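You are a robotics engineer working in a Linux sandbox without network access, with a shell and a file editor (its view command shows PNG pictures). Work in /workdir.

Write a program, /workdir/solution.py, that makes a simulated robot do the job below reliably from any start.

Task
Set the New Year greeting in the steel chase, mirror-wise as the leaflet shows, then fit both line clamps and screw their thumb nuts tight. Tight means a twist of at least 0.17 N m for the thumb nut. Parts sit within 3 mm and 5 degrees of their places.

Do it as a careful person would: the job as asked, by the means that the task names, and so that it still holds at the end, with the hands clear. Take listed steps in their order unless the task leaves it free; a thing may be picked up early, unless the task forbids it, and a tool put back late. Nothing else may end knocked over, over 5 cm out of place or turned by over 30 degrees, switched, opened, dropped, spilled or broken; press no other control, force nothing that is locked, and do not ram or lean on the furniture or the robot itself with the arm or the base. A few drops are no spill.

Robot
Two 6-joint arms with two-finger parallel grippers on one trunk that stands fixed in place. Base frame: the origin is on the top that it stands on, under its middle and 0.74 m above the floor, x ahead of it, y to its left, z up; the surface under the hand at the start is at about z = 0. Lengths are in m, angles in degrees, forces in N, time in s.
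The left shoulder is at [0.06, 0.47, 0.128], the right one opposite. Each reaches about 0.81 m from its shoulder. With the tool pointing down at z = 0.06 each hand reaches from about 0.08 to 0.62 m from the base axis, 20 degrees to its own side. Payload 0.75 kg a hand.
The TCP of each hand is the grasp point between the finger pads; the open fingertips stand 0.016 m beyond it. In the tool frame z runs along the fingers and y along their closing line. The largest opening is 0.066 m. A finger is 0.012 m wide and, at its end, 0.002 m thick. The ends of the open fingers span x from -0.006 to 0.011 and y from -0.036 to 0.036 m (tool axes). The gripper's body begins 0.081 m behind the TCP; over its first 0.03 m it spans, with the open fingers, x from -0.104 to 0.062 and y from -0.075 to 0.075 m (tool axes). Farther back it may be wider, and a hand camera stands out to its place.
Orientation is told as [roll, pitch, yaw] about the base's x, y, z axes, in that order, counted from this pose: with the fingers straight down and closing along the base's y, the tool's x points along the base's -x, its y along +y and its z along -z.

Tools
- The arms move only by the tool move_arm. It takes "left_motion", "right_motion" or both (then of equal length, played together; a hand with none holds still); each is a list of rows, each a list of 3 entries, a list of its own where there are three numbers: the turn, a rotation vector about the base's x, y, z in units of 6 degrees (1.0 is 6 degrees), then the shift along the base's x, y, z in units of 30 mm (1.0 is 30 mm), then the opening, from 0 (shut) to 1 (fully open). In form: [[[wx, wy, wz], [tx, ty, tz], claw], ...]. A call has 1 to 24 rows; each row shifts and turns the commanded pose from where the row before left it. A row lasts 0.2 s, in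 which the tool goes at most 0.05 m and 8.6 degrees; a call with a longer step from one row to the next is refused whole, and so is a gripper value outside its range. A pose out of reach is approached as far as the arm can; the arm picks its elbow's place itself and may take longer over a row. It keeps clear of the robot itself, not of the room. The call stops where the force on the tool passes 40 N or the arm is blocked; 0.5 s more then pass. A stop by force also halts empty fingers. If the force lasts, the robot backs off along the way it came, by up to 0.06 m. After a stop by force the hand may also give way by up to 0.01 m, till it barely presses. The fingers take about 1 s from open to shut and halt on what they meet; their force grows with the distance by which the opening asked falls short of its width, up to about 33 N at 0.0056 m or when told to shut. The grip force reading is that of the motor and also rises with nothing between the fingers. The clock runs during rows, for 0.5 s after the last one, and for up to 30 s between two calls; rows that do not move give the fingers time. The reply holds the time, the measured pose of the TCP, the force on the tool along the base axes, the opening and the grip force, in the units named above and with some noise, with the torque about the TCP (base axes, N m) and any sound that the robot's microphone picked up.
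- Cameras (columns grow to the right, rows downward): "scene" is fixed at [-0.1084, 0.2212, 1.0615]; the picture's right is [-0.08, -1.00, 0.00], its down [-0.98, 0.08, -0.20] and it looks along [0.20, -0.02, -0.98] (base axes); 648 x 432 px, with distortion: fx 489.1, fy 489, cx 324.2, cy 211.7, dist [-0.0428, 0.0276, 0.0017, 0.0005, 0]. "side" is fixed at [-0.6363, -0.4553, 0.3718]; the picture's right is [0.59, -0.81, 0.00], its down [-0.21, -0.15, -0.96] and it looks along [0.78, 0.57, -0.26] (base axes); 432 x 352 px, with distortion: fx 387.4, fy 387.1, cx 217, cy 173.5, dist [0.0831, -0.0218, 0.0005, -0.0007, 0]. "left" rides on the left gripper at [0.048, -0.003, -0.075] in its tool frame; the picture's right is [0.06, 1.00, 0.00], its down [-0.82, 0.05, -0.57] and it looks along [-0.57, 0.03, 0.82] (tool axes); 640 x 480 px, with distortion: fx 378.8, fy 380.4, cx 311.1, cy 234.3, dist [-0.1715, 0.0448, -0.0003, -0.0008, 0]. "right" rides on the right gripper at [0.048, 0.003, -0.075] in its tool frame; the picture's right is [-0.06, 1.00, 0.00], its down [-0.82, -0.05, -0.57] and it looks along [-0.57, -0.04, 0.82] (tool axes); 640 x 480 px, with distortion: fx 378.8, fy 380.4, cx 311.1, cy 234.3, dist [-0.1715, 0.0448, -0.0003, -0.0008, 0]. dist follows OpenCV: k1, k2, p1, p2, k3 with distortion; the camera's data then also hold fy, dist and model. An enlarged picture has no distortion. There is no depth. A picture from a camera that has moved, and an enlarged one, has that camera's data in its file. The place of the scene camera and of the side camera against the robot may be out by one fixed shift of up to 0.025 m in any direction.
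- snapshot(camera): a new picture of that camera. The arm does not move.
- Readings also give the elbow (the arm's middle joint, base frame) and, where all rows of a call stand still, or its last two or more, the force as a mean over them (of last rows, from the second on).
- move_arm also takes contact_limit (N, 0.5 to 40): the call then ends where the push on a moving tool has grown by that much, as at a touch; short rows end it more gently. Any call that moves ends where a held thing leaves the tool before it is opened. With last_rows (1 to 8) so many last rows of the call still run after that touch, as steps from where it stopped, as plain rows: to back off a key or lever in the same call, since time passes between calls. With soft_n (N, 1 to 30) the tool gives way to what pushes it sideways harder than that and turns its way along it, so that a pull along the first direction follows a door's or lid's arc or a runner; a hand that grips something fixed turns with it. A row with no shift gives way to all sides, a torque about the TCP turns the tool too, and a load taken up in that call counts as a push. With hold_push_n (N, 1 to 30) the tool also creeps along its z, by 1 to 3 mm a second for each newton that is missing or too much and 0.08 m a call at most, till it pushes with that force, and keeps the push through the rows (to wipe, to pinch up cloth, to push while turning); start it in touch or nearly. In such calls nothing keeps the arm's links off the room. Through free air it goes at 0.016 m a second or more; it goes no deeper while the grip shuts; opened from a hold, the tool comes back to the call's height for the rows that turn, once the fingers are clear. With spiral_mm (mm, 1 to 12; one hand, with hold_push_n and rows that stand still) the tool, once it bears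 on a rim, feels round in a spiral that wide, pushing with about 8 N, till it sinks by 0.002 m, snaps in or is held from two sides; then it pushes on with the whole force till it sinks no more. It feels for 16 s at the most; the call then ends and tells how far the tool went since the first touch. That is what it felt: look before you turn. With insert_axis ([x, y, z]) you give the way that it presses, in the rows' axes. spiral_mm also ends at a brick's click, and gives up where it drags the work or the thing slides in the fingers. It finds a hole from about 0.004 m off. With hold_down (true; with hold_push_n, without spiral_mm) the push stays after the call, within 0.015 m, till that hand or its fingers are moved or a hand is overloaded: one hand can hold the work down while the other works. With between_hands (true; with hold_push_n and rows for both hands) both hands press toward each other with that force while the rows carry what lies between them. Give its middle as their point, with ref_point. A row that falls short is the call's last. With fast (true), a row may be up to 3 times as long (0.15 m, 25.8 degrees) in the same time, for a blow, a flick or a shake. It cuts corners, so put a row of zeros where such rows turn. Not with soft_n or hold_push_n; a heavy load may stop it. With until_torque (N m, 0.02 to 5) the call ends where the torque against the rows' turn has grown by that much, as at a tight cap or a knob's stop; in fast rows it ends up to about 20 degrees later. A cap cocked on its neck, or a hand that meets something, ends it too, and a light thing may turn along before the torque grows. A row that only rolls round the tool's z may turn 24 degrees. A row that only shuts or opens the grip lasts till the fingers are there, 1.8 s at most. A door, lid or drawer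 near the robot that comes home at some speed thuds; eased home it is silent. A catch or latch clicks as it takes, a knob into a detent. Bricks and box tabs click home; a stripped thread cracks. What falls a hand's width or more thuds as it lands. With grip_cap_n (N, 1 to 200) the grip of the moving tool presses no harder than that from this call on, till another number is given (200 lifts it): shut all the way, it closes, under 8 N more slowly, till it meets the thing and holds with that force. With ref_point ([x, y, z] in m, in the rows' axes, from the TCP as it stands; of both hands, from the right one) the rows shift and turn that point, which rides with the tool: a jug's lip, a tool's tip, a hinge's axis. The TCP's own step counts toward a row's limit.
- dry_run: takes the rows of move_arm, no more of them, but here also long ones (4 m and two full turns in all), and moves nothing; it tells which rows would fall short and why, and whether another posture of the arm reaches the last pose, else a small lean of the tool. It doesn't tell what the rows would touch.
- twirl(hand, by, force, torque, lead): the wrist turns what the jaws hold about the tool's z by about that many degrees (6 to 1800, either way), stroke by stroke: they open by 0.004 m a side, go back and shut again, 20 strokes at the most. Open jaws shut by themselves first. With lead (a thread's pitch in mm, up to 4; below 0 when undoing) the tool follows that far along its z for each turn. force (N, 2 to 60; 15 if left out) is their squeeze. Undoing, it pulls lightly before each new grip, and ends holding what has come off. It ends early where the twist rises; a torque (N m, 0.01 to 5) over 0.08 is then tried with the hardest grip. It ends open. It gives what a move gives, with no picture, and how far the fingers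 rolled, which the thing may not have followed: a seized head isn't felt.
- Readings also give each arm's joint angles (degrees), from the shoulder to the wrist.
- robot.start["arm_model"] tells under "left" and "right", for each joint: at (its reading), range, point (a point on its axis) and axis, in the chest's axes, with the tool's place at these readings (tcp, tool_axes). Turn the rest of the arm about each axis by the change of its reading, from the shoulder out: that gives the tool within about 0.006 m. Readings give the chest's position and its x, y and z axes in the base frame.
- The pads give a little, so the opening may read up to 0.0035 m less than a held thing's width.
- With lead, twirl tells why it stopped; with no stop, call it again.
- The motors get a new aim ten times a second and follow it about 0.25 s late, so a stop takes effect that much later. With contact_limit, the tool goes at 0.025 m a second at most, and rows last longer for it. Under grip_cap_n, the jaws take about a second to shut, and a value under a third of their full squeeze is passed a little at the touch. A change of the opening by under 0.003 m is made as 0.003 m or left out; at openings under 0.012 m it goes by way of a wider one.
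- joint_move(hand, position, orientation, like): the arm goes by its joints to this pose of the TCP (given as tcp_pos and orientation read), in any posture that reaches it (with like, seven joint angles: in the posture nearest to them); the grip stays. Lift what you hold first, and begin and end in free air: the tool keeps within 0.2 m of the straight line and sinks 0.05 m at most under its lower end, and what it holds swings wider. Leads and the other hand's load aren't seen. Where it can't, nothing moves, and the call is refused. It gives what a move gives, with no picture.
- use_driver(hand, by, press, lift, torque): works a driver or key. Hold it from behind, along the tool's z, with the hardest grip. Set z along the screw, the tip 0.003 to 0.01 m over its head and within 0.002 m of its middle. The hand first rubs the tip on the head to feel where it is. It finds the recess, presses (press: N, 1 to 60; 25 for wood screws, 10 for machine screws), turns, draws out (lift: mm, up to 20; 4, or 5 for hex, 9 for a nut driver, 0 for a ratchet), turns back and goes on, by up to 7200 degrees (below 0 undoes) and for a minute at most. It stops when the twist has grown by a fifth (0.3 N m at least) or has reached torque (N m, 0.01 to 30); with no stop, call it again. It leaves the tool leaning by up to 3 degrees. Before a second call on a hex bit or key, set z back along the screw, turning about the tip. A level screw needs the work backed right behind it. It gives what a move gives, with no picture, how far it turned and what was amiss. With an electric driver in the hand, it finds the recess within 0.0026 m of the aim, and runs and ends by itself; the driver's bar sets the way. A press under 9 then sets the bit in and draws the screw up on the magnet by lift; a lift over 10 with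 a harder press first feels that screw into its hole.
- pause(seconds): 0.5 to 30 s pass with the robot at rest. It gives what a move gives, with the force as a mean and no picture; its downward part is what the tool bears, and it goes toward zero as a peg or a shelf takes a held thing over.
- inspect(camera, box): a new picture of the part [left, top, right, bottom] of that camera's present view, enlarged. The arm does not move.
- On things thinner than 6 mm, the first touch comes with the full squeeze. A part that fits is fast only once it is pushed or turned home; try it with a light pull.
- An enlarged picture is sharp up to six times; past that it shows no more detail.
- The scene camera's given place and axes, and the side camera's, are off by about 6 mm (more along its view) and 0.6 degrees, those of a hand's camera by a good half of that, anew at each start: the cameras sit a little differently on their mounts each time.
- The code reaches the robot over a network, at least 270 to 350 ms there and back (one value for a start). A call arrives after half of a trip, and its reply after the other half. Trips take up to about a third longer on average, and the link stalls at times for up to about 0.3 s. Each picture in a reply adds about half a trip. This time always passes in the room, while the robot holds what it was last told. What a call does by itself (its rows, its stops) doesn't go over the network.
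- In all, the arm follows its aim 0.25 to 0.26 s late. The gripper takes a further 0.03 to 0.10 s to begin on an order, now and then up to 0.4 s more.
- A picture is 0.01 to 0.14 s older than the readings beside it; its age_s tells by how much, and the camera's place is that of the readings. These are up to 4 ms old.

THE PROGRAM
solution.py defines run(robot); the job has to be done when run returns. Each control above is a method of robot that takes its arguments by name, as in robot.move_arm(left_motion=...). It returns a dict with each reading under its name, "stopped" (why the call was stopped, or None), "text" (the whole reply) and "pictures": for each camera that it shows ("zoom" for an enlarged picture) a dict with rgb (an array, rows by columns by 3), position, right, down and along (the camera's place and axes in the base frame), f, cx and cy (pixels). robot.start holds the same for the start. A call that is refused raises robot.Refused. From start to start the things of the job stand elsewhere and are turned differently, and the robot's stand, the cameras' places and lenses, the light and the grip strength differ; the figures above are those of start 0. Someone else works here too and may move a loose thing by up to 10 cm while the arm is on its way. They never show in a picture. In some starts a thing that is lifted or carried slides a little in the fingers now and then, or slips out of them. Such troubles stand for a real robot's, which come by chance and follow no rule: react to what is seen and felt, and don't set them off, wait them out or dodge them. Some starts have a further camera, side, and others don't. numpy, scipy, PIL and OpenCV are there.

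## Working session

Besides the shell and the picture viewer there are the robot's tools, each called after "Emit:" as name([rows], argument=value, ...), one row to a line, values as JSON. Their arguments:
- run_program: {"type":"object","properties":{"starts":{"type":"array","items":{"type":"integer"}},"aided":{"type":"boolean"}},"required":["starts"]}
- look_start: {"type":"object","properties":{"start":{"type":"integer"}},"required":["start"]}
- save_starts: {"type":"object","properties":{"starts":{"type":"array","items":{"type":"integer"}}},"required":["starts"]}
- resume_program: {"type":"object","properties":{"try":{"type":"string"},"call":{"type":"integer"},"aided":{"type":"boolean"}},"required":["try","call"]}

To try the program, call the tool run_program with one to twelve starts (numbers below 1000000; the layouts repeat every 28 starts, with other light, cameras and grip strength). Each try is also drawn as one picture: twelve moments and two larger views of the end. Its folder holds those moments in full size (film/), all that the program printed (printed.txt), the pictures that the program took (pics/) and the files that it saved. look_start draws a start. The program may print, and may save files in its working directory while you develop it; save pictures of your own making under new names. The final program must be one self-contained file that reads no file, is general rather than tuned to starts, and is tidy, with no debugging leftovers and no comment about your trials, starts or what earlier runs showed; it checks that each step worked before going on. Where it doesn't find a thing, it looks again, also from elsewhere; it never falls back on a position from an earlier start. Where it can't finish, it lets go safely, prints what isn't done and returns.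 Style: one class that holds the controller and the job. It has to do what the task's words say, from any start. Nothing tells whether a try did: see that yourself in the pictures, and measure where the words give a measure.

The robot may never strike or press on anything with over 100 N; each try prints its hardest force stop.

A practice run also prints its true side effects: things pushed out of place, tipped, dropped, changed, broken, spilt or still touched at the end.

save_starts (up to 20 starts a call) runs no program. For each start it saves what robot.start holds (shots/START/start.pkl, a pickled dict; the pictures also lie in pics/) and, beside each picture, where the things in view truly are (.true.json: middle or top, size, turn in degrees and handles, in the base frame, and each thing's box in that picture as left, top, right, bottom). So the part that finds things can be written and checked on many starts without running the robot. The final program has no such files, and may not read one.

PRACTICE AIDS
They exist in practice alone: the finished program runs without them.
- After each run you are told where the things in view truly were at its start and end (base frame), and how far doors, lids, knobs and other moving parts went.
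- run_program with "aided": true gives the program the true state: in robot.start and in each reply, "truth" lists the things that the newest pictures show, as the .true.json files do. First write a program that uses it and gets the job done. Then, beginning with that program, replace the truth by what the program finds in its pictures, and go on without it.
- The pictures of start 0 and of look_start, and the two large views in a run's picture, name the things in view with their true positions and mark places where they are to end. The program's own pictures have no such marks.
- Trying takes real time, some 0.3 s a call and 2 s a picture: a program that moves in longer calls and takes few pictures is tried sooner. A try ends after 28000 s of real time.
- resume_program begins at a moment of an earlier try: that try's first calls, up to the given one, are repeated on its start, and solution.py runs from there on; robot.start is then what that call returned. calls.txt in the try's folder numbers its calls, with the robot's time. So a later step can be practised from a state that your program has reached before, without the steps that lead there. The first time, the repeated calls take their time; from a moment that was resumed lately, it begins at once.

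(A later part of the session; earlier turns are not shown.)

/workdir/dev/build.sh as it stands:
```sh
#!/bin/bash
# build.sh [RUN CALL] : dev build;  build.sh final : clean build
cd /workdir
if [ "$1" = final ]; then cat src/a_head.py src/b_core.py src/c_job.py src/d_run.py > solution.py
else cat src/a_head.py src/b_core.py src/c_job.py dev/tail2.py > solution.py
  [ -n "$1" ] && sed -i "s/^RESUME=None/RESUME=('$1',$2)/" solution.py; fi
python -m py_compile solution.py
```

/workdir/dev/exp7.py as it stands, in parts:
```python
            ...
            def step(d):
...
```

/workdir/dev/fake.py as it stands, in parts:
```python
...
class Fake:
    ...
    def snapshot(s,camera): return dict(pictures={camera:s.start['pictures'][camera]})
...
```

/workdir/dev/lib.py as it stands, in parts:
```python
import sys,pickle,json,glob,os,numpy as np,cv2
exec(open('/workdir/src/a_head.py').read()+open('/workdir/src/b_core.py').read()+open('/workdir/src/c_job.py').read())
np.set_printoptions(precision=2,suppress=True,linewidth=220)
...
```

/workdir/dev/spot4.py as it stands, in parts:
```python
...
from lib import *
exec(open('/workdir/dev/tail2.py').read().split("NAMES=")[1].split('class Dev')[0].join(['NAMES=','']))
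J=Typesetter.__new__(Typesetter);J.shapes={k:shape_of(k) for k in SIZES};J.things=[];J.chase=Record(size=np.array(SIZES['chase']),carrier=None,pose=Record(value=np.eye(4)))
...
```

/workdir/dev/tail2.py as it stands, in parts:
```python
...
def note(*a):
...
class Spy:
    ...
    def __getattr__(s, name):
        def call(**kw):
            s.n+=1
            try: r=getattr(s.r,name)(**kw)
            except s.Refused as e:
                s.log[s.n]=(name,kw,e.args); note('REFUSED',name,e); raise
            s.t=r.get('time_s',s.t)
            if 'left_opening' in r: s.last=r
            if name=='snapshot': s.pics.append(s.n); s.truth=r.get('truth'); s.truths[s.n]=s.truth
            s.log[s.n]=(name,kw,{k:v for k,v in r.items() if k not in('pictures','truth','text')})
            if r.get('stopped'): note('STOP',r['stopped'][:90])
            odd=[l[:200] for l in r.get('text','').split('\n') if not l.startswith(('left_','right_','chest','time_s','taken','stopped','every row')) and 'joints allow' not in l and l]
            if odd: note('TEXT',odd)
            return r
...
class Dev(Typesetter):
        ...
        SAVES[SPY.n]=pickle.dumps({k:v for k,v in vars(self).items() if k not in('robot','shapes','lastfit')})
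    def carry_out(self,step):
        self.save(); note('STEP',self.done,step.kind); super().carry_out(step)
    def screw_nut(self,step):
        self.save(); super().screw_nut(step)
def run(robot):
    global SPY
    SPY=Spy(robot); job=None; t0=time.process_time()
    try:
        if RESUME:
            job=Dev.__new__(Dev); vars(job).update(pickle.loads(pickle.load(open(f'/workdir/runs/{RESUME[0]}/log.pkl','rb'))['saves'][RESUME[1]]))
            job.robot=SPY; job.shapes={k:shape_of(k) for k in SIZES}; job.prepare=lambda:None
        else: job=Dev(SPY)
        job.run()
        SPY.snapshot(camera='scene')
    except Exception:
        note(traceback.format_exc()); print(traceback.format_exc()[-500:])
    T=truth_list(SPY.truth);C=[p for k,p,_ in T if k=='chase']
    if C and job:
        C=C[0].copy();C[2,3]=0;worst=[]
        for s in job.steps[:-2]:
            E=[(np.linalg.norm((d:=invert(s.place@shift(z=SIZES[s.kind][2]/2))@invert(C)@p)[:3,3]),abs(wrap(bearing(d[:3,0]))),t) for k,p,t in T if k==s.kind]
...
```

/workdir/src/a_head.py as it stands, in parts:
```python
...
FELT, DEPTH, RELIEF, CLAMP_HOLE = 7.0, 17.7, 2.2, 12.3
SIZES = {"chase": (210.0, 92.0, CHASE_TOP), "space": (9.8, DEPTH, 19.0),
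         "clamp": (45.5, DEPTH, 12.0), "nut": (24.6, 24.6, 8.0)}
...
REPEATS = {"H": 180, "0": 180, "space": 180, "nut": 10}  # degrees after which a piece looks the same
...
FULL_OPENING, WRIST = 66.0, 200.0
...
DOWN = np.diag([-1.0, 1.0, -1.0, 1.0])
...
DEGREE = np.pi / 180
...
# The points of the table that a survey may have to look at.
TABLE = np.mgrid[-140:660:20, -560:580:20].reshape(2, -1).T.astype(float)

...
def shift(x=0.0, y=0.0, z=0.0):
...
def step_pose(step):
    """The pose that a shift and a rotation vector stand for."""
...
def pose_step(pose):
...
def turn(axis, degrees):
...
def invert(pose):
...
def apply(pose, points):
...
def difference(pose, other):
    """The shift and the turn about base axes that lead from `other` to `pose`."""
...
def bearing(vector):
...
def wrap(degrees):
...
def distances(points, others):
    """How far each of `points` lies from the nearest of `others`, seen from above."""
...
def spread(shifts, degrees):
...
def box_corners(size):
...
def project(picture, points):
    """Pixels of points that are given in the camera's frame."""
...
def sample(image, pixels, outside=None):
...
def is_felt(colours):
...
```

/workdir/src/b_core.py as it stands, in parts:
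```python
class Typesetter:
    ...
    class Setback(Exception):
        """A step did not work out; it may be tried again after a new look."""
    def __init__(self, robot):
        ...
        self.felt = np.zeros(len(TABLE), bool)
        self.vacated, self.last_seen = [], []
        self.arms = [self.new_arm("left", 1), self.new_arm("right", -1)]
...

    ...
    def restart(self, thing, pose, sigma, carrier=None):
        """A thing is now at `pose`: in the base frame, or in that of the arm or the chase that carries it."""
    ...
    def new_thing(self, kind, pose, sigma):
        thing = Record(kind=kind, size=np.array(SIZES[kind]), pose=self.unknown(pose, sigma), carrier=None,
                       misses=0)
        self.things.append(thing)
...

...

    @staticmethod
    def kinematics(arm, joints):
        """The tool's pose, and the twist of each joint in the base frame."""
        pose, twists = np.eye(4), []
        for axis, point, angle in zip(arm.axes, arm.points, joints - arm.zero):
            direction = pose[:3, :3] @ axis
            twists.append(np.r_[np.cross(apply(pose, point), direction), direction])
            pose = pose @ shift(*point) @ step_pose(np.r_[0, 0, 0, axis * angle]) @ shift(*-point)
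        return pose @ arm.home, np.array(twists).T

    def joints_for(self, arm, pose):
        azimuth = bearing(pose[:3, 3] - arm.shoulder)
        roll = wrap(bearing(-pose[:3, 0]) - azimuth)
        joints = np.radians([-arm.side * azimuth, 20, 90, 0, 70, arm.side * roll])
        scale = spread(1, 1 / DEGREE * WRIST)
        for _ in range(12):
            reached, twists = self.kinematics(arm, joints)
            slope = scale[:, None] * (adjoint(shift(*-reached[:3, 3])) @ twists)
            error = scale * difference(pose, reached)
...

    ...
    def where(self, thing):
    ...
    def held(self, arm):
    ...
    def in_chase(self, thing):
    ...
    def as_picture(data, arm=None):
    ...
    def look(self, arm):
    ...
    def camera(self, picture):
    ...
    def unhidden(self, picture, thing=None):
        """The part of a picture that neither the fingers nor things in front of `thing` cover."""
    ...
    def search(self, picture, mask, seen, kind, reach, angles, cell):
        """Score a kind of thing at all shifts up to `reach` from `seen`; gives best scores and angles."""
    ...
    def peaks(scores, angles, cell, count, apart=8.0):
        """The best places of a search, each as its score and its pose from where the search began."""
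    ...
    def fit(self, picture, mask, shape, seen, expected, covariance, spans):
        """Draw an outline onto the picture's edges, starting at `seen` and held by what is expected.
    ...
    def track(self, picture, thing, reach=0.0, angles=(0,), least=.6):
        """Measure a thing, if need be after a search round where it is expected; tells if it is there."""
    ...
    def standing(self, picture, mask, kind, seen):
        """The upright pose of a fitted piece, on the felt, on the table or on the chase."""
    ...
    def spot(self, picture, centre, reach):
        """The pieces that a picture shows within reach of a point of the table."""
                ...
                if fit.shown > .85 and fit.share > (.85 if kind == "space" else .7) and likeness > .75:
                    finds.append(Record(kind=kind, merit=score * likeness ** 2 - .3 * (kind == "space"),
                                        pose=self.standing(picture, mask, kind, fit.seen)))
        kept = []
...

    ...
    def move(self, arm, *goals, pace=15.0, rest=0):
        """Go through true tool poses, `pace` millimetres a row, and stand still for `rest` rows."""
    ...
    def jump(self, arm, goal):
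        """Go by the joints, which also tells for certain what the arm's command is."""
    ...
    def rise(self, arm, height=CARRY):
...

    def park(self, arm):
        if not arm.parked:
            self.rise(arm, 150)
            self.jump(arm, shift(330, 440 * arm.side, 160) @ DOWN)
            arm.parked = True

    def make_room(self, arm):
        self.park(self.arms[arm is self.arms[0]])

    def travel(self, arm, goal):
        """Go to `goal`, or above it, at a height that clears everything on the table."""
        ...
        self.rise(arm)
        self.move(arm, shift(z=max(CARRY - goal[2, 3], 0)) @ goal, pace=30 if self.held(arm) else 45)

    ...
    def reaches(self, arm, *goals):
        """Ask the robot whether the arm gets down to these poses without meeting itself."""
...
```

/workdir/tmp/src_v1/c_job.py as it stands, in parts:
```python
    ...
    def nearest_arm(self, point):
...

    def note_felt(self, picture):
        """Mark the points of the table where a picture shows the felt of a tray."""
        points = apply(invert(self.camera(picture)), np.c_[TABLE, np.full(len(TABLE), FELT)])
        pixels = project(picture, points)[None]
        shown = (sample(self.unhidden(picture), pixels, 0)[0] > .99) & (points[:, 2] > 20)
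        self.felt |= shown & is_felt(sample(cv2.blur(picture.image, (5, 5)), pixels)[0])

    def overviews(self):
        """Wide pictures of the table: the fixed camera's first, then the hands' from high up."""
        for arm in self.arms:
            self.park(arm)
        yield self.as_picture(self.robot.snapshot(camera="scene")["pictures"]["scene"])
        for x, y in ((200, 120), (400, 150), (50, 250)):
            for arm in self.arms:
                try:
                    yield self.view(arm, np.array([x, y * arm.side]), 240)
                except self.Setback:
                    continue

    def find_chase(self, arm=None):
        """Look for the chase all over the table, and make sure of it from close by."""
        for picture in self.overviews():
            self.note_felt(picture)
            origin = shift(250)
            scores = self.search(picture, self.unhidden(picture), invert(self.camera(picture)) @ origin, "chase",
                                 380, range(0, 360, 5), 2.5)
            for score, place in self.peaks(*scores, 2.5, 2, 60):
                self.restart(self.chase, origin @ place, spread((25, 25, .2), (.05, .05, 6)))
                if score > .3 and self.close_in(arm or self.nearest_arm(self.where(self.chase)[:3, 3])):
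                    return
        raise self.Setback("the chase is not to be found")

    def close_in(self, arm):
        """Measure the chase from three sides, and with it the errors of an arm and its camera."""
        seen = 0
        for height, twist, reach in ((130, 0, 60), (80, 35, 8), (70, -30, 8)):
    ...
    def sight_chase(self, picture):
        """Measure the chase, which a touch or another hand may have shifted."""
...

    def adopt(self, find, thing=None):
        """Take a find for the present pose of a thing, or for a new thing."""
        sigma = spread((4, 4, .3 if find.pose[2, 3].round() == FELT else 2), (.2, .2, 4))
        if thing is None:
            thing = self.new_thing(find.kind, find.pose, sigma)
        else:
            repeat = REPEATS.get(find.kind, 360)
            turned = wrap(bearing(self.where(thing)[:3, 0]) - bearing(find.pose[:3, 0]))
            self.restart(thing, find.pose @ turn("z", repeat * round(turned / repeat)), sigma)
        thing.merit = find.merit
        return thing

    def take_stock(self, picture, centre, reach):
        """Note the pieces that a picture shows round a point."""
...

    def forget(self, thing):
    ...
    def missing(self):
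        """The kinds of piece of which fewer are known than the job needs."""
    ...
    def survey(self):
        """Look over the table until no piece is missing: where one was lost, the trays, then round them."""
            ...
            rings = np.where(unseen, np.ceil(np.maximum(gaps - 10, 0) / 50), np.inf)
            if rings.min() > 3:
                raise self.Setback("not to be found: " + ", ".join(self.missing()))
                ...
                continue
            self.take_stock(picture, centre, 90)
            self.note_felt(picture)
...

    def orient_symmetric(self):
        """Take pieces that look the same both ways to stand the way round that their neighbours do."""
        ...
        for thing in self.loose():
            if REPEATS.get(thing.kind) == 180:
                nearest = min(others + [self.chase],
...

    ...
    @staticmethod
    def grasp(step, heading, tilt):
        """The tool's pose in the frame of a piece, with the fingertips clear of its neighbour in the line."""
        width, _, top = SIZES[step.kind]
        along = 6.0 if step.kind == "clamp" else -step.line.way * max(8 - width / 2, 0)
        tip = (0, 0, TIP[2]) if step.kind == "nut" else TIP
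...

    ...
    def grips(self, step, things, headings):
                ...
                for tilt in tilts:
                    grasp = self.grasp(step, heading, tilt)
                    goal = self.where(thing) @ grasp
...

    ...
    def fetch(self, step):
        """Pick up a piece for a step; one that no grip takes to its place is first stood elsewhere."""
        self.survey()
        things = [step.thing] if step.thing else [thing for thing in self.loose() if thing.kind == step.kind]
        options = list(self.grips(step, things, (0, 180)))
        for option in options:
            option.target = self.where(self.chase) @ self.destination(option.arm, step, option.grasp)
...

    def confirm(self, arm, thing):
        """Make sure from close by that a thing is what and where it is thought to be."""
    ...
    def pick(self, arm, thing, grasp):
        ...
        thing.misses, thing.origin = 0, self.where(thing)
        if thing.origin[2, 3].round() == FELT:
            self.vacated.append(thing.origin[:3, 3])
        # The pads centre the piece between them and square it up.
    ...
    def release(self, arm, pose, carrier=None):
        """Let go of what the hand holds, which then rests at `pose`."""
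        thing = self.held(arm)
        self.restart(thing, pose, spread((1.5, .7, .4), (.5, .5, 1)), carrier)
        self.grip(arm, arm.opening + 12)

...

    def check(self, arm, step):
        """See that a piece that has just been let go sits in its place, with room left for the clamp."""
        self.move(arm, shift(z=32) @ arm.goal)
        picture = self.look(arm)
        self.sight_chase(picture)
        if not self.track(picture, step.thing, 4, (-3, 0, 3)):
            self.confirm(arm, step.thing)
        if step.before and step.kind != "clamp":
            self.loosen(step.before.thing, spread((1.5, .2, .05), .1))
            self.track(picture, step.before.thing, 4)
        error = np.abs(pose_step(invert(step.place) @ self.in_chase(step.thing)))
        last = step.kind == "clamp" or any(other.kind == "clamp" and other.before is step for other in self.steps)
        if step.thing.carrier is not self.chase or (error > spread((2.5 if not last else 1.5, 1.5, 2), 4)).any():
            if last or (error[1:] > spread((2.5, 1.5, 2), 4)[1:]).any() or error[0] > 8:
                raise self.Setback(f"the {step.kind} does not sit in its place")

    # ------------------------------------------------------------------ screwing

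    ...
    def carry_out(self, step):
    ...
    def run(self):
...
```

```bash
cd /workdir && cat > dev/ed.py <<'EOF'
A,B,C,T='/workdir/src/a_head.py','/workdir/src/b_core.py','/workdir/src/c_job.py','/workdir/dev/tail2.py'
def sub(f,a,b):
    s=open(f).read(); assert s.count(a)==1,(f,a,s.count(a)); open(f,'w').write(s.replace(a,b))
def method(f,name,text):
    """replace a whole method (with its decorator)"""
    import re
    s=open(f).read(); m=re.search(r'(    @staticmethod\n)?    def '+name+r'\(.*?(?=\n    (@staticmethod|def |# ----)|\Z)',s,re.S); assert m,name
    open(f,'w').write(s[:m.start()]+(text.strip('\n')+'\n' if text else '')+s[m.end()+(0 if text else 1):])
EOF
python - <<'EOF'
exec(open('dev/ed.py').read())
sub(A,'''TABLE = np.mgrid[-140:660:20, -560:580:20].reshape(2, -1).T.astype(float)''','''GRID = np.mgrid[-140:660:20, -560:580:20]
TABLE = GRID.reshape(2, -1).T.astype(float)''')
method(B,'path','''
    @staticmethod
    def path(arm, start, end, pace):
        """Poses on the straight way from `start` to `end`, clear of the shoulder and within the wrist's range."""
        ends = np.array([start[:3, 3], end[:3, 3]]) - arm.shoulder
        azimuths, headings = bearing(ends.T), [bearing(-pose[:3, 0]) for pose in (start, end)]
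        swing = np.diff(azimuths + wrap(headings - azimuths))[0]
        first, last = turn("z", -headings[0]) @ start, turn("z", -headings[1]) @ end
        lean, least = difference(last, first)[3:], np.hypot(*ends.T[:2]).min()
        count = max(np.linalg.norm(ends[1] - ends[0]) / pace, (abs(swing) + np.linalg.norm(lean) / DEGREE) / 8.3)
        poses = []
        for part in np.linspace(0, 1, int(count) + 2):
            out = ends[0] + part * (ends[1] - ends[0])
            out[:2] *= max(least / np.hypot(*out[:2]), 1)
            poses.append(turn("z", headings[0] + part * swing) @ step_pose(np.r_[0, 0, 0, part * lean]) @ first)
            poses[-1][:3, 3] = arm.shoulder + out
        return poses
''')
method(B,'park','''
    def park(self, arm):
        if not arm.parked:
            self.rise(arm, 130)
            self.move(arm, shift(270, 440 * arm.side, 200) @ DOWN, pace=36)
            self.jump(arm, arm.goal)
            arm.parked = True
''')
sub(B,'pace=30 if self.held(arm) else 45','pace=28 if self.held(arm) else 36')
sub(B,'''        self.vacated, self.last_seen = [], []''','''        self.area = np.zeros((0, 2))
        self.vacated, self.last_seen = [], []''')
sub(B,'''                       misses=0)''','''                       misses=0, on_felt=False)''')
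method(C,'view','''
    def outside(self, point):
        """How far a point lies outside the area of the trays and the chase, beyond which tall things may stand."""
        if len(self.area) < 3:
            return np.inf
        return max(-cv2.pointPolygonTest(cv2.convexHull(np.float32(self.area)), tuple(point[:2]), True), 0)

    def view(self, arm, point, height=105.0, twist=0.0):
        """Take a picture with a point of the table well before the hand's camera."""
        heading = bearing(point[:2] - arm.shoulder[:2]) + twist
        goals = [shift(*point[:2], height) @ turn("z", heading + swing) @ shift(-back) @ DOWN
                 for swing in (0, 60, -60, 120, -120) for back in (45, 10, 110)]
        for goal in goals:
            if self.outside(goal[:3, 3]) < 25 and self.reaches(arm, goal):
                arm.claw = arm.claw if self.held(arm) else FULL_OPENING
                self.travel(arm, goal)
                self.move(arm, goal, rest=1)
                return self.look(arm)
        raise self.Setback("a part of the table is out of sight")
''')
method(C,'note_felt','''
    def note_felt(self, picture):
        """Mark the points of the table where a picture shows the felt of a tray."""
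        points = apply(invert(self.camera(picture)), np.c_[TABLE, np.full(len(TABLE), FELT)])
        pixels = project(picture, points)[None]
        shown = (sample(self.unhidden(picture), pixels, 0)[0] > .99) & (points[:, 2] > 20)
        felt = np.float32(shown & is_felt(sample(cv2.blur(picture.image, (5, 5)), pixels)[0]))
        self.felt |= cv2.blur(felt.reshape(GRID.shape[1:]), (3, 3)).ravel() > .5
        self.area = np.unique(np.r_[self.area, TABLE[self.felt]], axis=0)
''')
method(C,'overviews','''
    def overviews(self):
        """Wide pictures of the table: the fixed camera's first, then the hands' from the side and from above."""
        for arm in self.arms:
            self.park(arm)
        yield self.as_picture(self.robot.snapshot(camera="scene")["pictures"]["scene"])
        for arm in self.arms:
            self.move(arm, shift(250, 400 * arm.side, 220) @ turn("z", -90 * arm.side) @ DOWN, rest=1)
            yield self.look(arm)
            self.park(arm)
        for arm in self.arms if len(self.area) else ():
            yield self.view(arm, self.area.mean(0), 180)
''')
method(C,'find_chase','''
    def find_chase(self, arm=None):
        """Look for the chase all over the table, and make sure of it from close by."""
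        for picture in self.overviews():
            self.note_felt(picture)
            origin = shift(250)
            scores = self.search(picture, self.unhidden(picture), invert(self.camera(picture)) @ origin, "chase",
                                 300, range(0, 360, 5), 2.5)
            for score, place in self.peaks(*scores, 2.5, 3, 60):
                middle = (origin @ place)[:3, 3]
                if score - self.outside(middle) / 300 > .33:
                    self.restart(self.chase, origin @ place, spread((25, 25, .2), (.05, .05, 6)))
                    if self.close_in(arm or self.nearest_arm(middle)):
                        return
        raise self.Setback("the chase is not to be found")
''')
sub(C,'''            self.note_felt(picture)
            seen += 1
''','''            self.note_felt(picture)
            self.area = np.r_[self.area, apply(self.where(self.chase), box_corners(self.chase.size))[:4, :2]]
            seen += 1
''')
method(C,'adopt','''
    def adopt(self, find, thing=None):
        """Take a find for the present pose of a thing, or for a new thing."""
        sigma = spread((4, 4, .3 if find.on_felt else 2), (.2, .2, 4))
        if thing is None:
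            thing = self.new_thing(find.kind, find.pose, sigma)
        else:
            repeat = REPEATS.get(find.kind, 360)
            turned = wrap(bearing(self.where(thing)[:3, 0]) - bearing(find.pose[:3, 0]))
            self.restart(thing, find.pose @ turn("z", repeat * round(turned / repeat)), sigma)
        thing.merit, thing.on_felt = find.merit, find.on_felt
        return thing
''')
method(C,'take_stock','''
    def take_stock(self, picture, centre, reach, anywhere=True):
        """Note the pieces that a picture shows round a point: in the trays, or a missing one anywhere."""
        for find in self.spot(picture, centre, reach):
            there = [thing for thing in self.things if thing is not self.chase
                     and distances(self.where(thing)[:3, 3], find.pose[:2, 3]) < 11]
            if not there:
                if find.on_felt or anywhere and find.kind in self.missing():
                    self.adopt(find)
            elif there[0].carrier is None and there[0].merit < find.merit:
                if there[0].kind != find.kind:
                    self.forget(there.pop(0))
                self.adopt(find, *there[:1])
''')
sub(B,'''                    finds.append(Record(kind=kind, merit=score * likeness ** 2 - .3 * (kind == "space"),
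                                        pose=self.standing(picture, mask, kind, fit.seen)))''','''                    pose = self.standing(picture, mask, kind, fit.seen)
                    finds.append(Record(kind=kind, merit=score * likeness ** 2 - .3 * (kind == "space"),
                                        pose=pose, on_felt=np.isclose(pose[2, 3], FELT)))''')
sub(C,'''            self.take_stock(picture, centre, 90)''','''            self.take_stock(picture, centre, 90, bool(self.last_seen) or rings.min() > 0)''')
sub(C,'''            if rings.min() > 3:''','''            if rings.min() > 2:''')
sub(C,'''    def grasp(step, heading, tilt):
        """The tool's pose in the frame of a piece, with the fingertips clear of its neighbour in the line."""
        width, _, top = SIZES[step.kind]
        along = 6.0 if step.kind == "clamp" else -step.line.way * max(8 - width / 2, 0)''','''    def grasp(step, heading, tilt, room):
        """The tool's pose in the frame of a piece, with the fingertips `room` away from its neighbour in the line."""
        width, _, top = SIZES[step.kind]
        along = 6.0 if step.kind == "clamp" else -step.line.way * max(6 + room - width / 2, 0)''')
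sub(C,'grasp = self.grasp(step, heading, tilt)','grasp = self.grasp(step, heading, tilt, 2 if thing.on_felt else 5)')
sub(C,'''        if thing.origin[2, 3].round() == FELT:
            self.vacated.append(thing.origin[:3, 3])''','''        if thing.on_felt:
            self.vacated.append(thing.origin[:3, 3])''')
sub(C,'''        thing = self.held(arm)
        self.restart(thing, pose, spread((1.5, .7, .4), (.5, .5, 1)), carrier)''','''        thing = self.held(arm)
        thing.on_felt = abs(pose[2, 3] - FELT) < 1 and not carrier
        self.restart(thing, pose, spread((1.5, .7, .4), (.5, .5, 1)), carrier)''')
method(C,'check','''
    def check(self, arm, step):
        """See that a piece that has just been let go sits in its place; the next type will close a small gap."""
        thing = step.thing
        self.move(arm, shift(z=32) @ arm.goal)
        picture = self.look(arm)
        self.sight_chase(picture)
        if not self.track(picture, thing, 4, (-3, 0, 3)):
            self.move(arm, shift(z=20) @ arm.goal)
            if not self.track(self.look(arm), thing, 4, (-3, 0, 3)):
                self.confirm(arm, thing)
                self.restart(thing, self.in_chase(thing), spread(.5, .5), self.chase)
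        follower = next((other.kind for other in self.steps if other.before is step), None)
        along = {"clamp": 1.5, None: 2.5}.get(follower, 8)
        if (np.abs(pose_step(invert(step.place) @ self.in_chase(thing))) > spread((along, 1.5, 2), 4)).any():
            raise self.Setback(f"the {step.kind} does not sit in its place")
''')
sub(T,"note('TEXT',odd)","note('TEXT',[o[:110] for o in odd])")
EOF
dev/build.sh; cat dev/fake.py
```

```text
"""kinematic fake robot: catches plain errors"""
import sys,pickle,json,numpy as np,os,importlib.util
from scipy.spatial.transform import Rotation as Rot
class Fake:
    class Refused(Exception): pass
    def __init__(s,n):
        s.start=pickle.load(open(f'/workdir/shots/{n}/start.pkl','rb'));s.start['truth']=json.load(open(f'/workdir/shots/{n}/pics/000_scene.true.json'))['things'];s.r={k:v for k,v in s.start.items() if k!='pictures'}
    def joint_move(s,hand,position,orientation,like=None):
        s.r[hand+'_tcp_pos']=position;s.r[hand+'_orientation']=orientation;s.r[hand+'_joint angles']=like;return dict(s.r)
    def move_arm(s,**k):
        for h in('left','right'):
            for w,t,c in k.get(h+'_motion',[]):
                assert np.linalg.norm(w)*6<=24 and np.linalg.norm(t)*30<=50,(w,t)
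                s.r[h+'_tcp_pos']=list(np.array(s.r[h+'_tcp_pos'])+np.array(t)*.03);s.r[h+'_orientation']=list((Rot.from_rotvec(np.array(w)*6,degrees=True)*Rot.from_euler('xyz',s.r[h+'_orientation'],True)).as_euler('xyz',True));s.r[h+'_opening']=max(c*.066,.017)
        return dict(s.r)
    def snapshot(s,camera): return dict(pictures={camera:s.start['pictures'][camera]})
    def __getattr__(s,n): return lambda **k:dict(s.r)
if __name__=='__main__':
    sp=importlib.util.spec_from_file_location('sol','/workdir/solution.py');m=importlib.util.module_from_spec(sp);sp.loader.exec_module(m);os.chdir('/workdir/tmp');m.run(Fake(int(sys.argv[1])))
```

```bash
cd /workdir && python - <<'EOF'
exec(open('dev/ed.py').read())
sub(C,'''        self.survey()
        self.orient_symmetric()

''','''        self.survey()

''')
sub(C,'''        self.survey()
        things = [step.thing]''','''        self.survey()
        self.orient_symmetric()
        things = [step.thing]''')
sub(C,"if REPEATS.get(thing.kind) == 180:","if thing.on_felt and REPEATS.get(thing.kind) == 180:")
sub(T,"        job.run()\n","        job.run()\n")
sub(T,'''    def carry_out(self,step):
''','''    def carry_out(self,step):
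        if len(SETBACKS)>LIMIT: raise RuntimeError('too many setbacks')
''')
sub(T,"RESUME=None\n","RESUME=None\nLIMIT=10\n")
sub(T,'''        job.run()
        SPY.snapshot(camera='scene')
    except Exception:
        note(traceback.format_exc()); print(traceback.format_exc()[-500:])
''','''        job.run()
    except Exception:
        note(traceback.format_exc()); print(traceback.format_exc()[-300:])
    SPY.snapshot(camera='scene')
''')
sub('dev/fake.py',"    def __getattr__","    def dry_run(s,**k): return dict(text='every row is in reach')\n    def __getattr__")
EOF
dev/build.sh; timeout 300 python dev/fake.py 1; head -20 tmp/notes.txt | cut -c1-200
```

```text
Stopped, because the chase is not to be found. Not done: space of line 1, H of line 1, A of line 1, P of line 1, P of line 1, Y of line 1, space of line 1, star of line 2, 7 of line 2, 2 of line 2, 0 of line 2, 2 of line 2, star of line 2, clamp of line 1, clamp of line 2, nut of line 1, nut of line 2
cpu 12 setbacks ['28:the chase is not to be found', '59:the chase is not to be found', '59:the chase is not to be found']
[9 0s]    fingers True [ 47.6   2.2 -77.7]
[9 0s]    track chase  FAIL sh 0.23 vis 0.79 like 1.00 surp 3.1 [-15.1  53.2   5.3  -0.8   0.2  12.4]
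[28 0s] SETBACK the chase is not to be found
[35 0s]    fingers True [ 47.5   2.3 -77.7]
[35 0s]    track chase  FAIL sh 0.23 vis 0.78 like 1.00 surp 3.1 [-15.   53.2   5.2  -0.8   0.2  12.5]
[41 0s]    fingers True [ 49.9  -3.9 -78.5]
[41 0s]    track chase  FAIL sh 0.04 vis 0.72 like 1.00 surp 2.7 [ 23.8 -59.1  -3.6  -1.4  -0.2 -15.4]
[59 0s] SETBACK the chase is not to be found
[59 0s] SETBACK the chase is not to be found
```

Emit:
run_program(starts=[0,1,4,6], aided=true)

```text
start 0: the program ran to its end; ended at 1074 s after 694 calls; force stops 0; side effects: none; picture: runs/019_start0/film.png
truly, at the start (base frame, m): steel type chase middle [0.193, 0.018, 0.015], turned -102.0 degrees; blank spacer middle [0.129, -0.194, 0.017], turned -100.0 degrees; letter h type middle [0.18, 0.332, 0.019], turned -84.0 degrees; letter a type middle [0.086, 0.27, 0.019], turned -84.0 degrees; letter p type middle [0.08, -0.186, 0.019], turned -100.0 degrees; letter p type middle [0.031, 0.317, 0.019], turned -84.0 degrees; letter y type middle [0.141, 0.223, 0.019], turned -84.0 degrees; blank spacer middle [0.042, 0.213, 0.017], turned -84.0 degrees; line clamp middle [0.188, 0.258, 0.013], turned -84.0 degrees; star type middle [0.071, -0.237, 0.019], turned -100.0 degrees; figure two type middle [0.12, -0.246, 0.019], turned -100.0 degrees; figure nought type middle [0.013, -0.28, 0.019], turned -100.0 degrees; figure two type middle [0.036, 0.265, 0.019], turned -84.0 degrees; figure seven type middle [0.031, -0.177, 0.019], turned -100.0 degrees; star type middle [0.081, 0.322, 0.019], turned -84.0 degrees; line clamp middle [0.174, -0.23, 0.013], turned -100.0 degrees
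truly, at the end (base frame, m): steel type chase middle [0.193, 0.018, 0.015], turned -102.0 degrees; blank spacer middle [0.204, -0.031, 0.018], turned -102.0 degrees; letter h type middle [0.207, -0.018, 0.02], turned -102.0 degrees; letter a type middle [0.211, -0.001, 0.02], turned -102.0 degrees; letter p type middle [0.214, 0.015, 0.02], turned -102.0 degrees; letter p type middle [0.217, 0.029, 0.02], turned -102.0 degrees; letter y type middle [0.22, 0.044, 0.02], turned -102.0 degrees; blank spacer middle [0.223, 0.057, 0.018], turned -102.0 degrees; line clamp middle [0.188, 0.258, 0.013], turned -84.0 degrees; star type middle [0.071, -0.237, 0.019], turned -100.0 degrees; figure two type middle [0.12, -0.246, 0.019], turned -100.0 degrees; figure nought type middle [0.013, -0.28, 0.019], turned -100.0 degrees; figure two type middle [0.036, 0.265, 0.019], turned -84.0 degrees; figure seven type middle [-0.028, -0.128, 0.007], turned -132.0 degrees; star type middle [0.18, 0.061, 0.02], turned -101.0 degrees; line clamp middle [0.174, -0.23, 0.013], turned -100.0 degrees
^^^^^^^^^^^
  File "solution.py", line 1297, in persist
    return action(*arguments)
  File "solution.py", line 1425, in carry_out
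    if len(SETBACKS)>LIMIT: raise RuntimeError('too many setbacks')
                            ^^^^^^^^^^^^^^^^^^^^^^^^^^^^^^^^^^^^^^^
RuntimeError: too many setbacks

worst [336. 162.  90.]
cpu 263 setbacks ['276:the 7 slipped out', '322:a part of the table is out of sight', '456:the 7 is not where it was', '457:a part of the table is out of sight', '457:a part of the table is out of sight', '465:a part of the table is out of sight', '465:a part of the table is out of sight', '465:a part of the table is out of sight', '465:a part of the table is out of sight', '465:a part of the table is out of sight', '465:a part of the table is out of sight', '465:a part of the table is out of sight']

start 1: the program ran to its end; ended at 873 s after 632 calls; force stops 0; side effects: none; picture: runs/019_start1/film.png
truly, at the start (base frame, m): steel type chase middle [0.221, -0.006, 0.015], turned -119.0 degrees; blank spacer middle [0.211, -0.186, 0.017], turned -86.0 degrees; letter h type middle [0.177, 0.324, 0.019], turned -66.0 degrees; letter a type middle [0.107, 0.235, 0.019], turned -66.0 degrees; letter p type middle [0.161, -0.19, 0.019], turned -86.0 degrees; letter p type middle [0.04, 0.262, 0.019], turned -66.0 degrees; letter y type middle [0.174, 0.208, 0.019], turned -66.0 degrees; blank spacer middle [0.083, 0.167, 0.017], turned -66.0 degrees; line clamp middle [0.207, 0.256, 0.013], turned -66.0 degrees; star type middle [0.165, -0.242, 0.019], turned -86.0 degrees; figure two type middle [0.215, -0.238, 0.019], turned -86.0 degrees; figure nought type middle [0.119, -0.297, 0.019], turned -86.0 degrees; figure two type middle [0.061, 0.215, 0.019], turned -66.0 degrees; figure seven type middle [0.111, -0.193, 0.019], turned -86.0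 degrees; star type middle [0.085, 0.283, 0.019], turned -66.0 degrees; line clamp middle [0.263, -0.21, 0.013], turned -86.0 degrees
truly, at the end (base frame, m): steel type chase middle [0.22, -0.009, 0.015], turned -120.0 degrees; blank spacer middle [0.216, -0.059, 0.018], turned -120.0 degrees; letter h type middle [0.223, -0.047, 0.02], turned -120.0 degrees; letter a type middle [0.231, -0.032, 0.02], turned -120.0 degrees; letter p type middle [0.239, -0.018, 0.02], turned -120.0 degrees; letter p type middle [0.246, -0.006, 0.02], turned -120.0 degrees; letter y type middle [0.254, 0.008, 0.02], turned -120.0 degrees; blank spacer middle [0.26, 0.02, 0.018], turned -120.0 degrees; line clamp middle [0.207, 0.256, 0.013], turned -66.0 degrees; star type middle [0.183, -0.031, 0.02], turned -120.0 degrees; figure two type middle [0.206, 0.009, 0.02], turned -120.0 degrees; figure nought type middle [0.199, -0.003, 0.02], turned -120.0 degrees; figure two type middle [0.192, -0.015, 0.02], turned -120.0 degrees; figure seven type middle [0.213, 0.021, 0.02], turned -120.0 degrees; star type middle [0.222, 0.037, 0.02], turned -120.0 degrees; line clamp middle [0.264, -0.208, 0.013], turned -86.0 degrees
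Stopped, because the clamp does not go in. Not done: clamp of line 1, clamp of line 2, nut of line 1, nut of line 2
worst [222.3 126.    0. ]
cpu 46 setbacks ['143:the A does not go in', '430:the clamp does not go in', '448:the clamp does not go in', '470:the clamp does not go in', '477:the clamp needs a new grip', '510:the chase was lost from sight', '528:the clamp does not go in', '551:the chase was lost from sight', '558:the clamp needs a new grip', '594:the clamp does not go in', '621:the clamp does not go in', '621:the clamp does not go in']

start 4: the program ran to its end; ended at 1230 s after 844 calls; force stops 0; side effects: none; picture: runs/019_start4/film.png
truly, at the start (base frame, m): steel type chase middle [0.237, 0.043, 0.015], turned -56.0 degrees; blank spacer middle [0.253, -0.158, 0.017], turned -65.0 degrees; letter h type middle [0.297, 0.351, 0.019], turned -78.0 degrees; letter a type middle [0.21, 0.279, 0.019], turned -78.0 degrees; letter p type middle [0.208, -0.179, 0.019], turned -65.0 degrees; letter p type middle [0.151, 0.319, 0.019], turned -78.0 degrees; letter y type middle [0.27, 0.239, 0.019], turned -78.0 degrees; blank spacer middle [0.173, 0.217, 0.017], turned -78.0 degrees; line clamp middle [0.313, 0.278, 0.013], turned -78.0 degrees; star type middle [0.23, -0.226, 0.019], turned -65.0 degrees; figure two type middle [0.275, -0.205, 0.019], turned -65.0 degrees; figure nought type middle [0.207, -0.294, 0.019], turned -65.0 degrees; figure two type middle [0.162, 0.268, 0.019], turned -78.0 degrees; figure seven type middle [0.163, -0.2, 0.019], turned -65.0 degrees; star type middle [0.199, 0.33, 0.019], turned -78.0 degrees; line clamp middle [0.31, -0.161, 0.013], turned -65.0 degrees
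truly, at the end (base frame, m): steel type chase middle [0.235, 0.04, 0.015], turned -58.0 degrees; blank spacer middle [0.229, 0.089, 0.018], turned -58.0 degrees; letter h type middle [0.27, 0.024, 0.02], turned -59.0 degrees; letter a type middle [0.261, 0.038, 0.02], turned -59.0 degrees; letter p type middle [0.244, 0.064, 0.02], turned -58.0 degrees; letter p type middle [0.252, 0.052, 0.02], turned -59.0 degrees; letter y type middle [0.236, 0.077, 0.02], turned -58.0 degrees; blank spacer middle [0.277, 0.012, 0.018], turned -58.0 degrees; line clamp middle [0.214, 0.114, 0.014], turned 122.0 degrees; star type middle [0.237, -0.003, 0.02], turned -58.0 degrees; figure two type middle [0.227, 0.013, 0.02], turned -58.0 degrees; figure nought type middle [0.22, 0.025, 0.02], turned -58.0 degrees; figure two type middle [0.213, 0.036, 0.02], turned -58.0 degrees; figure seven type middle [0.206, 0.048, 0.02], turned -58.0 degrees; star type middle [0.196, 0.063, 0.02], turned -58.0 degrees; line clamp middle [0.255, -0.033, 0.014], turned -58.0 degrees
The greeting is set, both clamps are fitted and both nuts are tight.
worst [1.4 1.  0. ]
cpu 57 setbacks ['128:the A slipped out', '256:the space does not sit in its place', '308:the star does not go in', '394:the 0 slipped out', '535:the clamp does not go in', '562:the clamp does not go in', '589:the clamp does not go in', '596:the clamp needs a new grip', '752:the fingers do not get into place']

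start 6: the program ran to its end; ended at 1217 s after 821 calls; force stops 0; side effects: none; picture: runs/019_start6/film.png
truly, at the start (base frame, m): steel type chase middle [0.189, 0.041, 0.015], turned -99.0 degrees; blank spacer middle [0.072, -0.143, 0.017], turned -92.0 degrees; letter h type middle [0.215, 0.316, 0.019], turned -89.0 degrees; letter a type middle [0.116, 0.263, 0.019], turned -89.0 degrees; letter p type middle [0.022, -0.142, 0.019], turned -92.0 degrees; letter p type middle [0.065, 0.314, 0.019], turned -89.0 degrees; letter y type middle [0.167, 0.212, 0.019], turned -89.0 degrees; blank spacer middle [0.067, 0.21, 0.017], turned -89.0 degrees; line clamp middle [0.217, 0.242, 0.013], turned -89.0 degrees; star type middle [0.021, -0.194, 0.019], turned -92.0 degrees; figure two type middle [0.071, -0.195, 0.019], turned -92.0 degrees; figure nought type middle [-0.031, -0.244, 0.019], turned -92.0 degrees; figure two type middle [0.066, 0.262, 0.019], turned -89.0 degrees; figure seven type middle [-0.028, -0.14, 0.019], turned -92.0 degrees; star type middle [0.115, 0.315, 0.019], turned -89.0 degrees; line clamp middle [0.121, -0.172, 0.013], turned -92.0 degrees
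truly, at the end (base frame, m): steel type chase middle [0.189, 0.042, 0.015], turned -99.0 degrees; blank spacer middle [0.216, 0.083, 0.018], turned -98.0 degrees; letter h type middle [0.204, 0.006, 0.02], turned -98.0 degrees; letter a type middle [0.207, 0.023, 0.02], turned -98.0 degrees; letter p type middle [0.212, 0.053, 0.02], turned -98.0 degrees; letter p type middle [0.21, 0.039, 0.02], turned -98.0 degrees; letter y type middle [0.214, 0.069, 0.02], turned -98.0 degrees; blank spacer middle [0.203, -0.007, 0.018], turned -98.0 degrees; line clamp middle [0.221, 0.112, 0.014], turned 82.0 degrees; star type middle [0.162, 0.007, 0.02], turned -98.0 degrees; figure two type middle [0.165, 0.026, 0.02], turned -99.0 degrees; figure nought type middle [0.167, 0.039, 0.02], turned -99.0 degrees; figure two type middle [0.169, 0.053, 0.02], turned -99.0 degrees; figure seven type middle [0.171, 0.066, 0.02], turned -99.0 degrees; star type middle [0.174, 0.084, 0.02], turned -99.0 degrees; line clamp middle [0.157, -0.028, 0.014], turned -98.0 degrees
^^^^^^^^^^^
  File "solution.py", line 1297, in persist
    return action(*arguments)
  File "solution.py", line 1425, in carry_out
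    if len(SETBACKS)>LIMIT: raise RuntimeError('too many setbacks')
                            ^^^^^^^^^^^^^^^^^^^^^^^^^^^^^^^^^^^^^^^
RuntimeError: too many setbacks

worst [1.4 1.  0. ]
cpu 77 setbacks ['251:the space does not go in', '392:the 2 does not go in', '410:the star is not where it was', '525:the clamp does not go in', '651:the chase was lost from sight', '679:the chase was lost from sight', '707:the chase was lost from sight', '735:the chase was lost from sight', '763:the chase was lost from sight', '791:the chase was lost from sight', '819:the chase was lost from sight']
```

```bash
cd /workdir; cat > dev/n.sh <<'EOF'
#!/bin/bash
# n.sh RUN from to [width]
awk -F'[][ ]' -v a=$2 -v b=$3 '$2>=a && $2<=b' /workdir/runs/$1/notes.txt | cut -c1-${4:-170}
EOF
chmod +x dev/n.sh; dev/n.sh 019_start0 262 300; echo; dev/n.sh 019_start4 118 140; echo; dev/n.sh 019_start4 384 404; grep -h "^ *27[5-7]\b" runs/019_start0/calls.txt | cut -c1-250; head -3 runs/019_start0/calls.txt | cut -c1-200
```

```text
[262 364s]    track chase  OK sh 0.93 vis 0.65 like 1.00 surp 1.1 [ 0.8 -0.4 -0.4 -0.   0.  -0.1]
[262 364s]    track star  OK sh 0.89 vis 1.00 like 0.88 surp 0.6 [ 0.1 -0.1 -0.8  0.   0.   0.2]
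[262 364s]   PLACED star [-0.2 -0.2 -0.1  0.   0.   0.2] chase [ 191.9   20.1 -101.7]
[262 364s] STEP 8 7
[266 371s]  plan right 7 cost 1.2 head 180 tilt -8 [  29.3 -175.7]
[269 376s]    spot [  29.4 -175.5] 16 7:0.83@29,-175,7/-100
[269 376s]    track 7  OK sh 0.99 vis 1.00 like 0.98 surp 0.4 [-0.6  0.  -1.1 -0.  -0.  -0. ]
[271 379s]    track 7  OK sh 0.91 vis 1.00 like 0.98 surp 0.9 [-0.2  0.  -0.8 -0.   0.   0. ]
[272 380s]   arrive [0.  0.7 1. ] calls 1
[273 380s]    track 7  OK sh 0.87 vis 1.00 like 0.97 surp 1.5 [-0.4 -0.2  0.   0.  -0.1 -0.1]
[274 382s]   picked [-0.1  0.  -1.6] op 16.8 N 33.0
[276 386s] STOP stopped in row 6 (right hand): the held thing left the tool; the commanded pose is now the
[276 386s] SETBACK the 7 slipped out
[277 388s] STEP 8 7
[281 390s]    spot [100. -60.] 90 
[285 396s]    spot [ 36.6 -61.4] 90 
[289 402s]    spot [  24. -120.] 90 
[293 408s]    spot [ 124.  -145.3] 90 nut:0.52@147,-67,8/0
[297 414s]    spot [191.1 -86.7] 90 H:0.82@206,-17,8/79 A:0.67@210,0,8/-102 space:0.51@203,-31,8/78

[118 156s]  plan left A cost 0.0 head -0 tilt 0 [211.5 275.9]
[122 162s]    spot [210.7 279.3] 16 A:0.80@211,279,7/-77
[122 162s]    track A  OK sh 0.97 vis 1.00 like 0.97 surp 0.6 [ 0.4  0.  -1.2 -0.  -0.   0.1]
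[124 164s]    track A  OK sh 0.95 vis 1.00 like 0.91 surp 1.4 [ 0.2 -0.2 -1.1  0.  -0.  -0.1]
[125 166s]   arrive [ 0.2 -0.  -0.7] calls 1
[126 166s]    track A  OK sh 0.98 vis 1.00 like 0.92 surp 0.8 [-0.1  0.   0.6 -0.   0.1 -0. ]
[127 167s]   picked [-0.   0.  -0.8] op 17.0 N 30.0
[128 170s] STOP stopped in row 4 (left hand): the held thing left the tool; the commanded pose is now the 
[128 170s] SETBACK the A slipped out
[129 171s] STEP 2 A
[133 174s]    spot [200. 280.] 90 P:0.86@151,319,7/-78 2:0.82@162,268,7/-78 A:0.79@204,284,7/-76 6:0.78@221,228,7/-73 star:0.78@199,329,7/-77 Y:0.74@270,239,7/-77
[134 174s]  plan left A cost 0.0 head -0 tilt 0 [205.1 280.8]
[137 180s]    spot [204.3 284.2] 16 A:0.74@205,285,7/-76
[137 180s]    track A  OK sh 0.98 vis 1.00 like 0.95 surp 0.5 [ 0.4  0.  -1.  -0.  -0.   0. ]
[139 183s]    track A  OK sh 0.96 vis 1.00 like 0.91 surp 0.5 [ 0.4 -0.  -0.9 -0.   0.  -0.1]
[140 184s]   arrive [-1.   0.5 -0.2] calls 1

[384 507s]  plan right 0 cost 1.1 head 180 tilt 0 [ 205.5 -291.7]
[387 513s]    spot [ 206.6 -293.9] 16 0:0.87@207,-294,7/116
[387 513s]    track 0  OK sh 0.95 vis 1.00 like 0.97 surp 0.4 [-0.5 -0.  -1.1  0.  -0.  -0.4]
[389 515s]    track 0  OK sh 0.89 vis 1.00 like 0.92 surp 0.3 [-0.2  0.  -0.5  0.  -0.   0. ]
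[390 517s]   arrive [-0.8 -0.1 -0.5] calls 1
[391 517s]    track 0  OK sh 0.98 vis 1.00 like 0.95 surp 0.3 [ 0.1 -0.1  0.2  0.  -0.  -0. ]
[392 519s]   picked [1.  0.  0.2] op 17.0 N 30.7
[394 522s] STOP stopped in row 1 (right hand): the held thing left the tool; the commanded pose is now the
[394 522s] SETBACK the 0 slipped out
[395 523s] STEP 10 0
[399 527s]    spot [ 200. -300.] 90 0:0.89@203,-301,7/114 R:0.81@252,-273,7/-65 star:0.67@230,-225,7/-65
[400 527s]  plan right 0 cost 0.9 head 180 tilt 0 [ 202.1 -299. ]
[403 534s]    spot [ 203.1 -301.2] 16 0:0.83@203,-301,7/115
[403 534s]    track 0  OK sh 0.93 vis 1.00 like 0.95 surp 0.3 [-0.2 -0.  -0.6  0.  -0.  -0.6]
275 383.8 s move_arm
276 386.4 s move_arm
277 387.5 s move_arm
1 1.4 s move_arm
2 2.4 s joint_move
3 6.0 s move_arm
```

```bash
cd /workdir && dev/n.sh 019_start1 136 150; echo; dev/n.sh 019_start1 396 450; echo; dev/n.sh 019_start1 500 512
```

```text
[143 201s] SETBACK the A does not go in
[143 201s]   sunk/9 [12.4 25.5 14.9  0.9 -0.9  1.8] err [2.1 2.  8. ] F [-6.3 -8.7  7.2] op 17.0
[144 203s] STEP 2 A
[147 205s]    track A held OK sh 0.98 vis 0.78 like 0.94 surp 0.7 [ 0.2  0.  -0.2  0.   0.3  0. ]
[147 205s]    track chase  OK sh 0.94 vis 0.31 like 1.00 surp 0.7 [ 0.  -0.5 -0.2 -0.1 -0.  -0. ]
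[149 207s]    track A held OK sh 0.98 vis 0.78 like 0.94 surp 0.2 [ 0.1  0.  -0.2  0.   0.1  0. ]
[149 207s]    track chase  OK sh 0.83 vis 0.28 like 1.00 surp 1.1 [ 0.1  0.1  0.5 -0.1  0.  -0. ]
[150 209s]   above [ 7.4 20.8 12.2 -0.4  0.6 -0. ] err [-2.2  0.  -6.8] F [ 7.2 10.2 -1.8] op 17.0

[396 536s]   above [ 43.7 -20.6  20.   -0.1  -0.1  -0.1] err [0.3 0.4 1. ] F [-2.8 -0.6  3.1] op 17.1
[397 538s]   sunk/1 [ 42.8 -21.3   7.2  -0.1  -0.1   0. ] err [-0.6 -0.3  0.2] F [-1.8  0.8  4.7] op 17.1
[399 541s]   release [ 38.7 -21.2   7.2   0.   -0.1   0. ] err [ 3.2 -0.3 -0.3] F [14.2  3.6  5.3] op 17.1
[402 545s]    track chase  OK sh 0.90 vis 0.49 like 1.00 surp 1.6 [ 1.  -0.2 -0.4  0.   0.   0.1]
[402 545s]    track star  OK sh 0.85 vis 1.00 like 0.96 surp 0.6 [-0.7 -0.2 -0.8  0.   0.   0. ]
[402 545s]   PLACED star [ 0.  -0.2 -0.   0.   0.   0. ] chase [ 219.8   -6.6 -118.5]
[402 545s] STEP 13 clamp
[403 545s]  plan right clamp cost 2.9 head -0 tilt -16 [ 263.8 -215. ]
[407 553s]    spot [ 263.4 -209.9] 16 clamp:0.92@263,-210,7/-85
[407 553s]    track clamp  OK sh 0.98 vis 1.00 like 1.00 surp 0.8 [-0.9  0.   1.   0.   0.2  0. ]
[409 556s]    track clamp  OK sh 1.00 vis 1.00 like 1.00 surp 1.4 [ 0.1 -0.4  0.   0.1  0.1  0. ]
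[410 558s]   arrive [-1.1  0.8  1.2] calls 1
[411 558s]    track clamp  OK sh 1.00 vis 1.00 like 1.00 surp 0.7 [-0.1 -0.   0.2  0.   0.1 -0.1]
[412 560s]   picked [ 1.1  0.  -1.5] op 17.4 N 33.0
[416 567s]    track clamp held OK sh 0.98 vis 0.64 like 1.00 surp 0.8 [ 0.5 -0.1 -0.7  0.1  0.9 -0.1]
[416 567s]    track chase  OK sh 0.95 vis 0.20 like 1.00 surp 1.0 [-0.5  0.2  0.3  0.  -0.  -0.2]
[418 569s]    track clamp held OK sh 0.98 vis 0.63 like 1.00 surp 0.4 [ 0.4 -0.  -0.5  0.   0.1  0. ]
[418 569s]    track chase  OK sh 0.87 vis 0.19 like 1.00 surp 1.0 [ 0.2  0.1  0.5  0.  -0.  -0. ]
[419 570s]   above [-73.7  21.2  31.1  -0.3   0.3 180. ] err [-0.1  0.2 -2. ] F [-5.  -0.2  3. ] op 17.4
[420 572s]   sunk/1 [-73.4  21.9  22.9   0.5  -0.2 179.9] err [0.4 0.9 2. ] F [-3.3 -0.6  3.6] op 17.4
[421 572s]    track clamp held OK sh 1.00 vis 0.63 like 1.00 surp 0.4 [ 0.4 -0.  -0.4  0.   0.1  0. ]
[421 572s]    track chase  OK sh 0.82 vis 0.15 like 1.00 surp 1.4 [-0.7  0.3 -0.4  0.   0.  -0. ]
[430 588s] SETBACK the clamp does not go in
[430 588s]   sunk/9 [ -74.2   21.4   14.7   -1.5   -0.  -178.6] err [-0.2 -1.6  6.8] F [ 2.9 -0.7 10.9] op 17.4
[431 590s] STEP 13 clamp
[434 592s]    track clamp held OK sh 0.86 vis 0.62 like 1.00 surp 2.4 [ 0.   0.2  0.  -0.2  0.6 -0.1]
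[434 592s]    track chase  OK sh 0.90 vis 0.19 like 1.00 surp 1.4 [ 1.  -0.4  0.1  0.  -0.1 -0.3]
[436 594s]    track clamp held OK sh 0.85 vis 0.62 like 1.00 surp 1.3 [-0.   0.1  0.1 -0.1  0.2 -0.1]
[436 594s]    track chase  OK sh 0.88 vis 0.18 like 1.00 surp 4.0 [-0.2  0.   1.9 -0.  -0.   0. ]
[437 596s]   above [-73.   21.2  24.8  -0.1  -0.2 179.7] err [ 0.6  0.1 -8.2] F [-14.6  -1.8  -0.2] op 17.4
[438 597s]   sunk/1 [-74.5  20.4  20.8   1.1  -0.1 179.9] err [-0.6 -0.6 -0.1] F [-9.2 -0.5  2.2] op 17.4
[439 597s]    track clamp held OK sh 0.92 vis 0.62 like 1.00 surp 0.6 [ 0.   0.  -0.  -0.1  0.2 -0.1]
[439 597s]    track chase  OK sh 0.78 vis 0.15 like 1.00 surp 1.9 [-0.2  0.2 -0.7  0.  -0.  -0.1]
[448 613s] SETBACK the clamp does not go in
[448 613s]   sunk/9 [ -74.7   20.8   14.    -1.8   -0.5 -179.1] err [-0.6  2.   6.1] F [-1.5  2.   6.1] op 17.4
[449 615s] STEP 13 clamp

[501 688s]    track chase  OK sh 0.98 vis 0.32 like 1.00 surp 0.3 [ 0.9  0.5 -0.2  0.  -0.   0. ]
[505 692s]    track chase  OK sh 0.96 vis 0.30 like 1.00 surp 0.7 [ 0.   0.3  0.1  0.   0.  -0.1]
[510 698s]    track chase  OK sh 0.98 vis 0.34 like 1.00 surp 0.8 [-0.1  0.2  0.1  0.  -0.1 -0.1]
[510 698s] SETBACK the chase was lost from sight
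[511 700s] STEP 13 clamp
```

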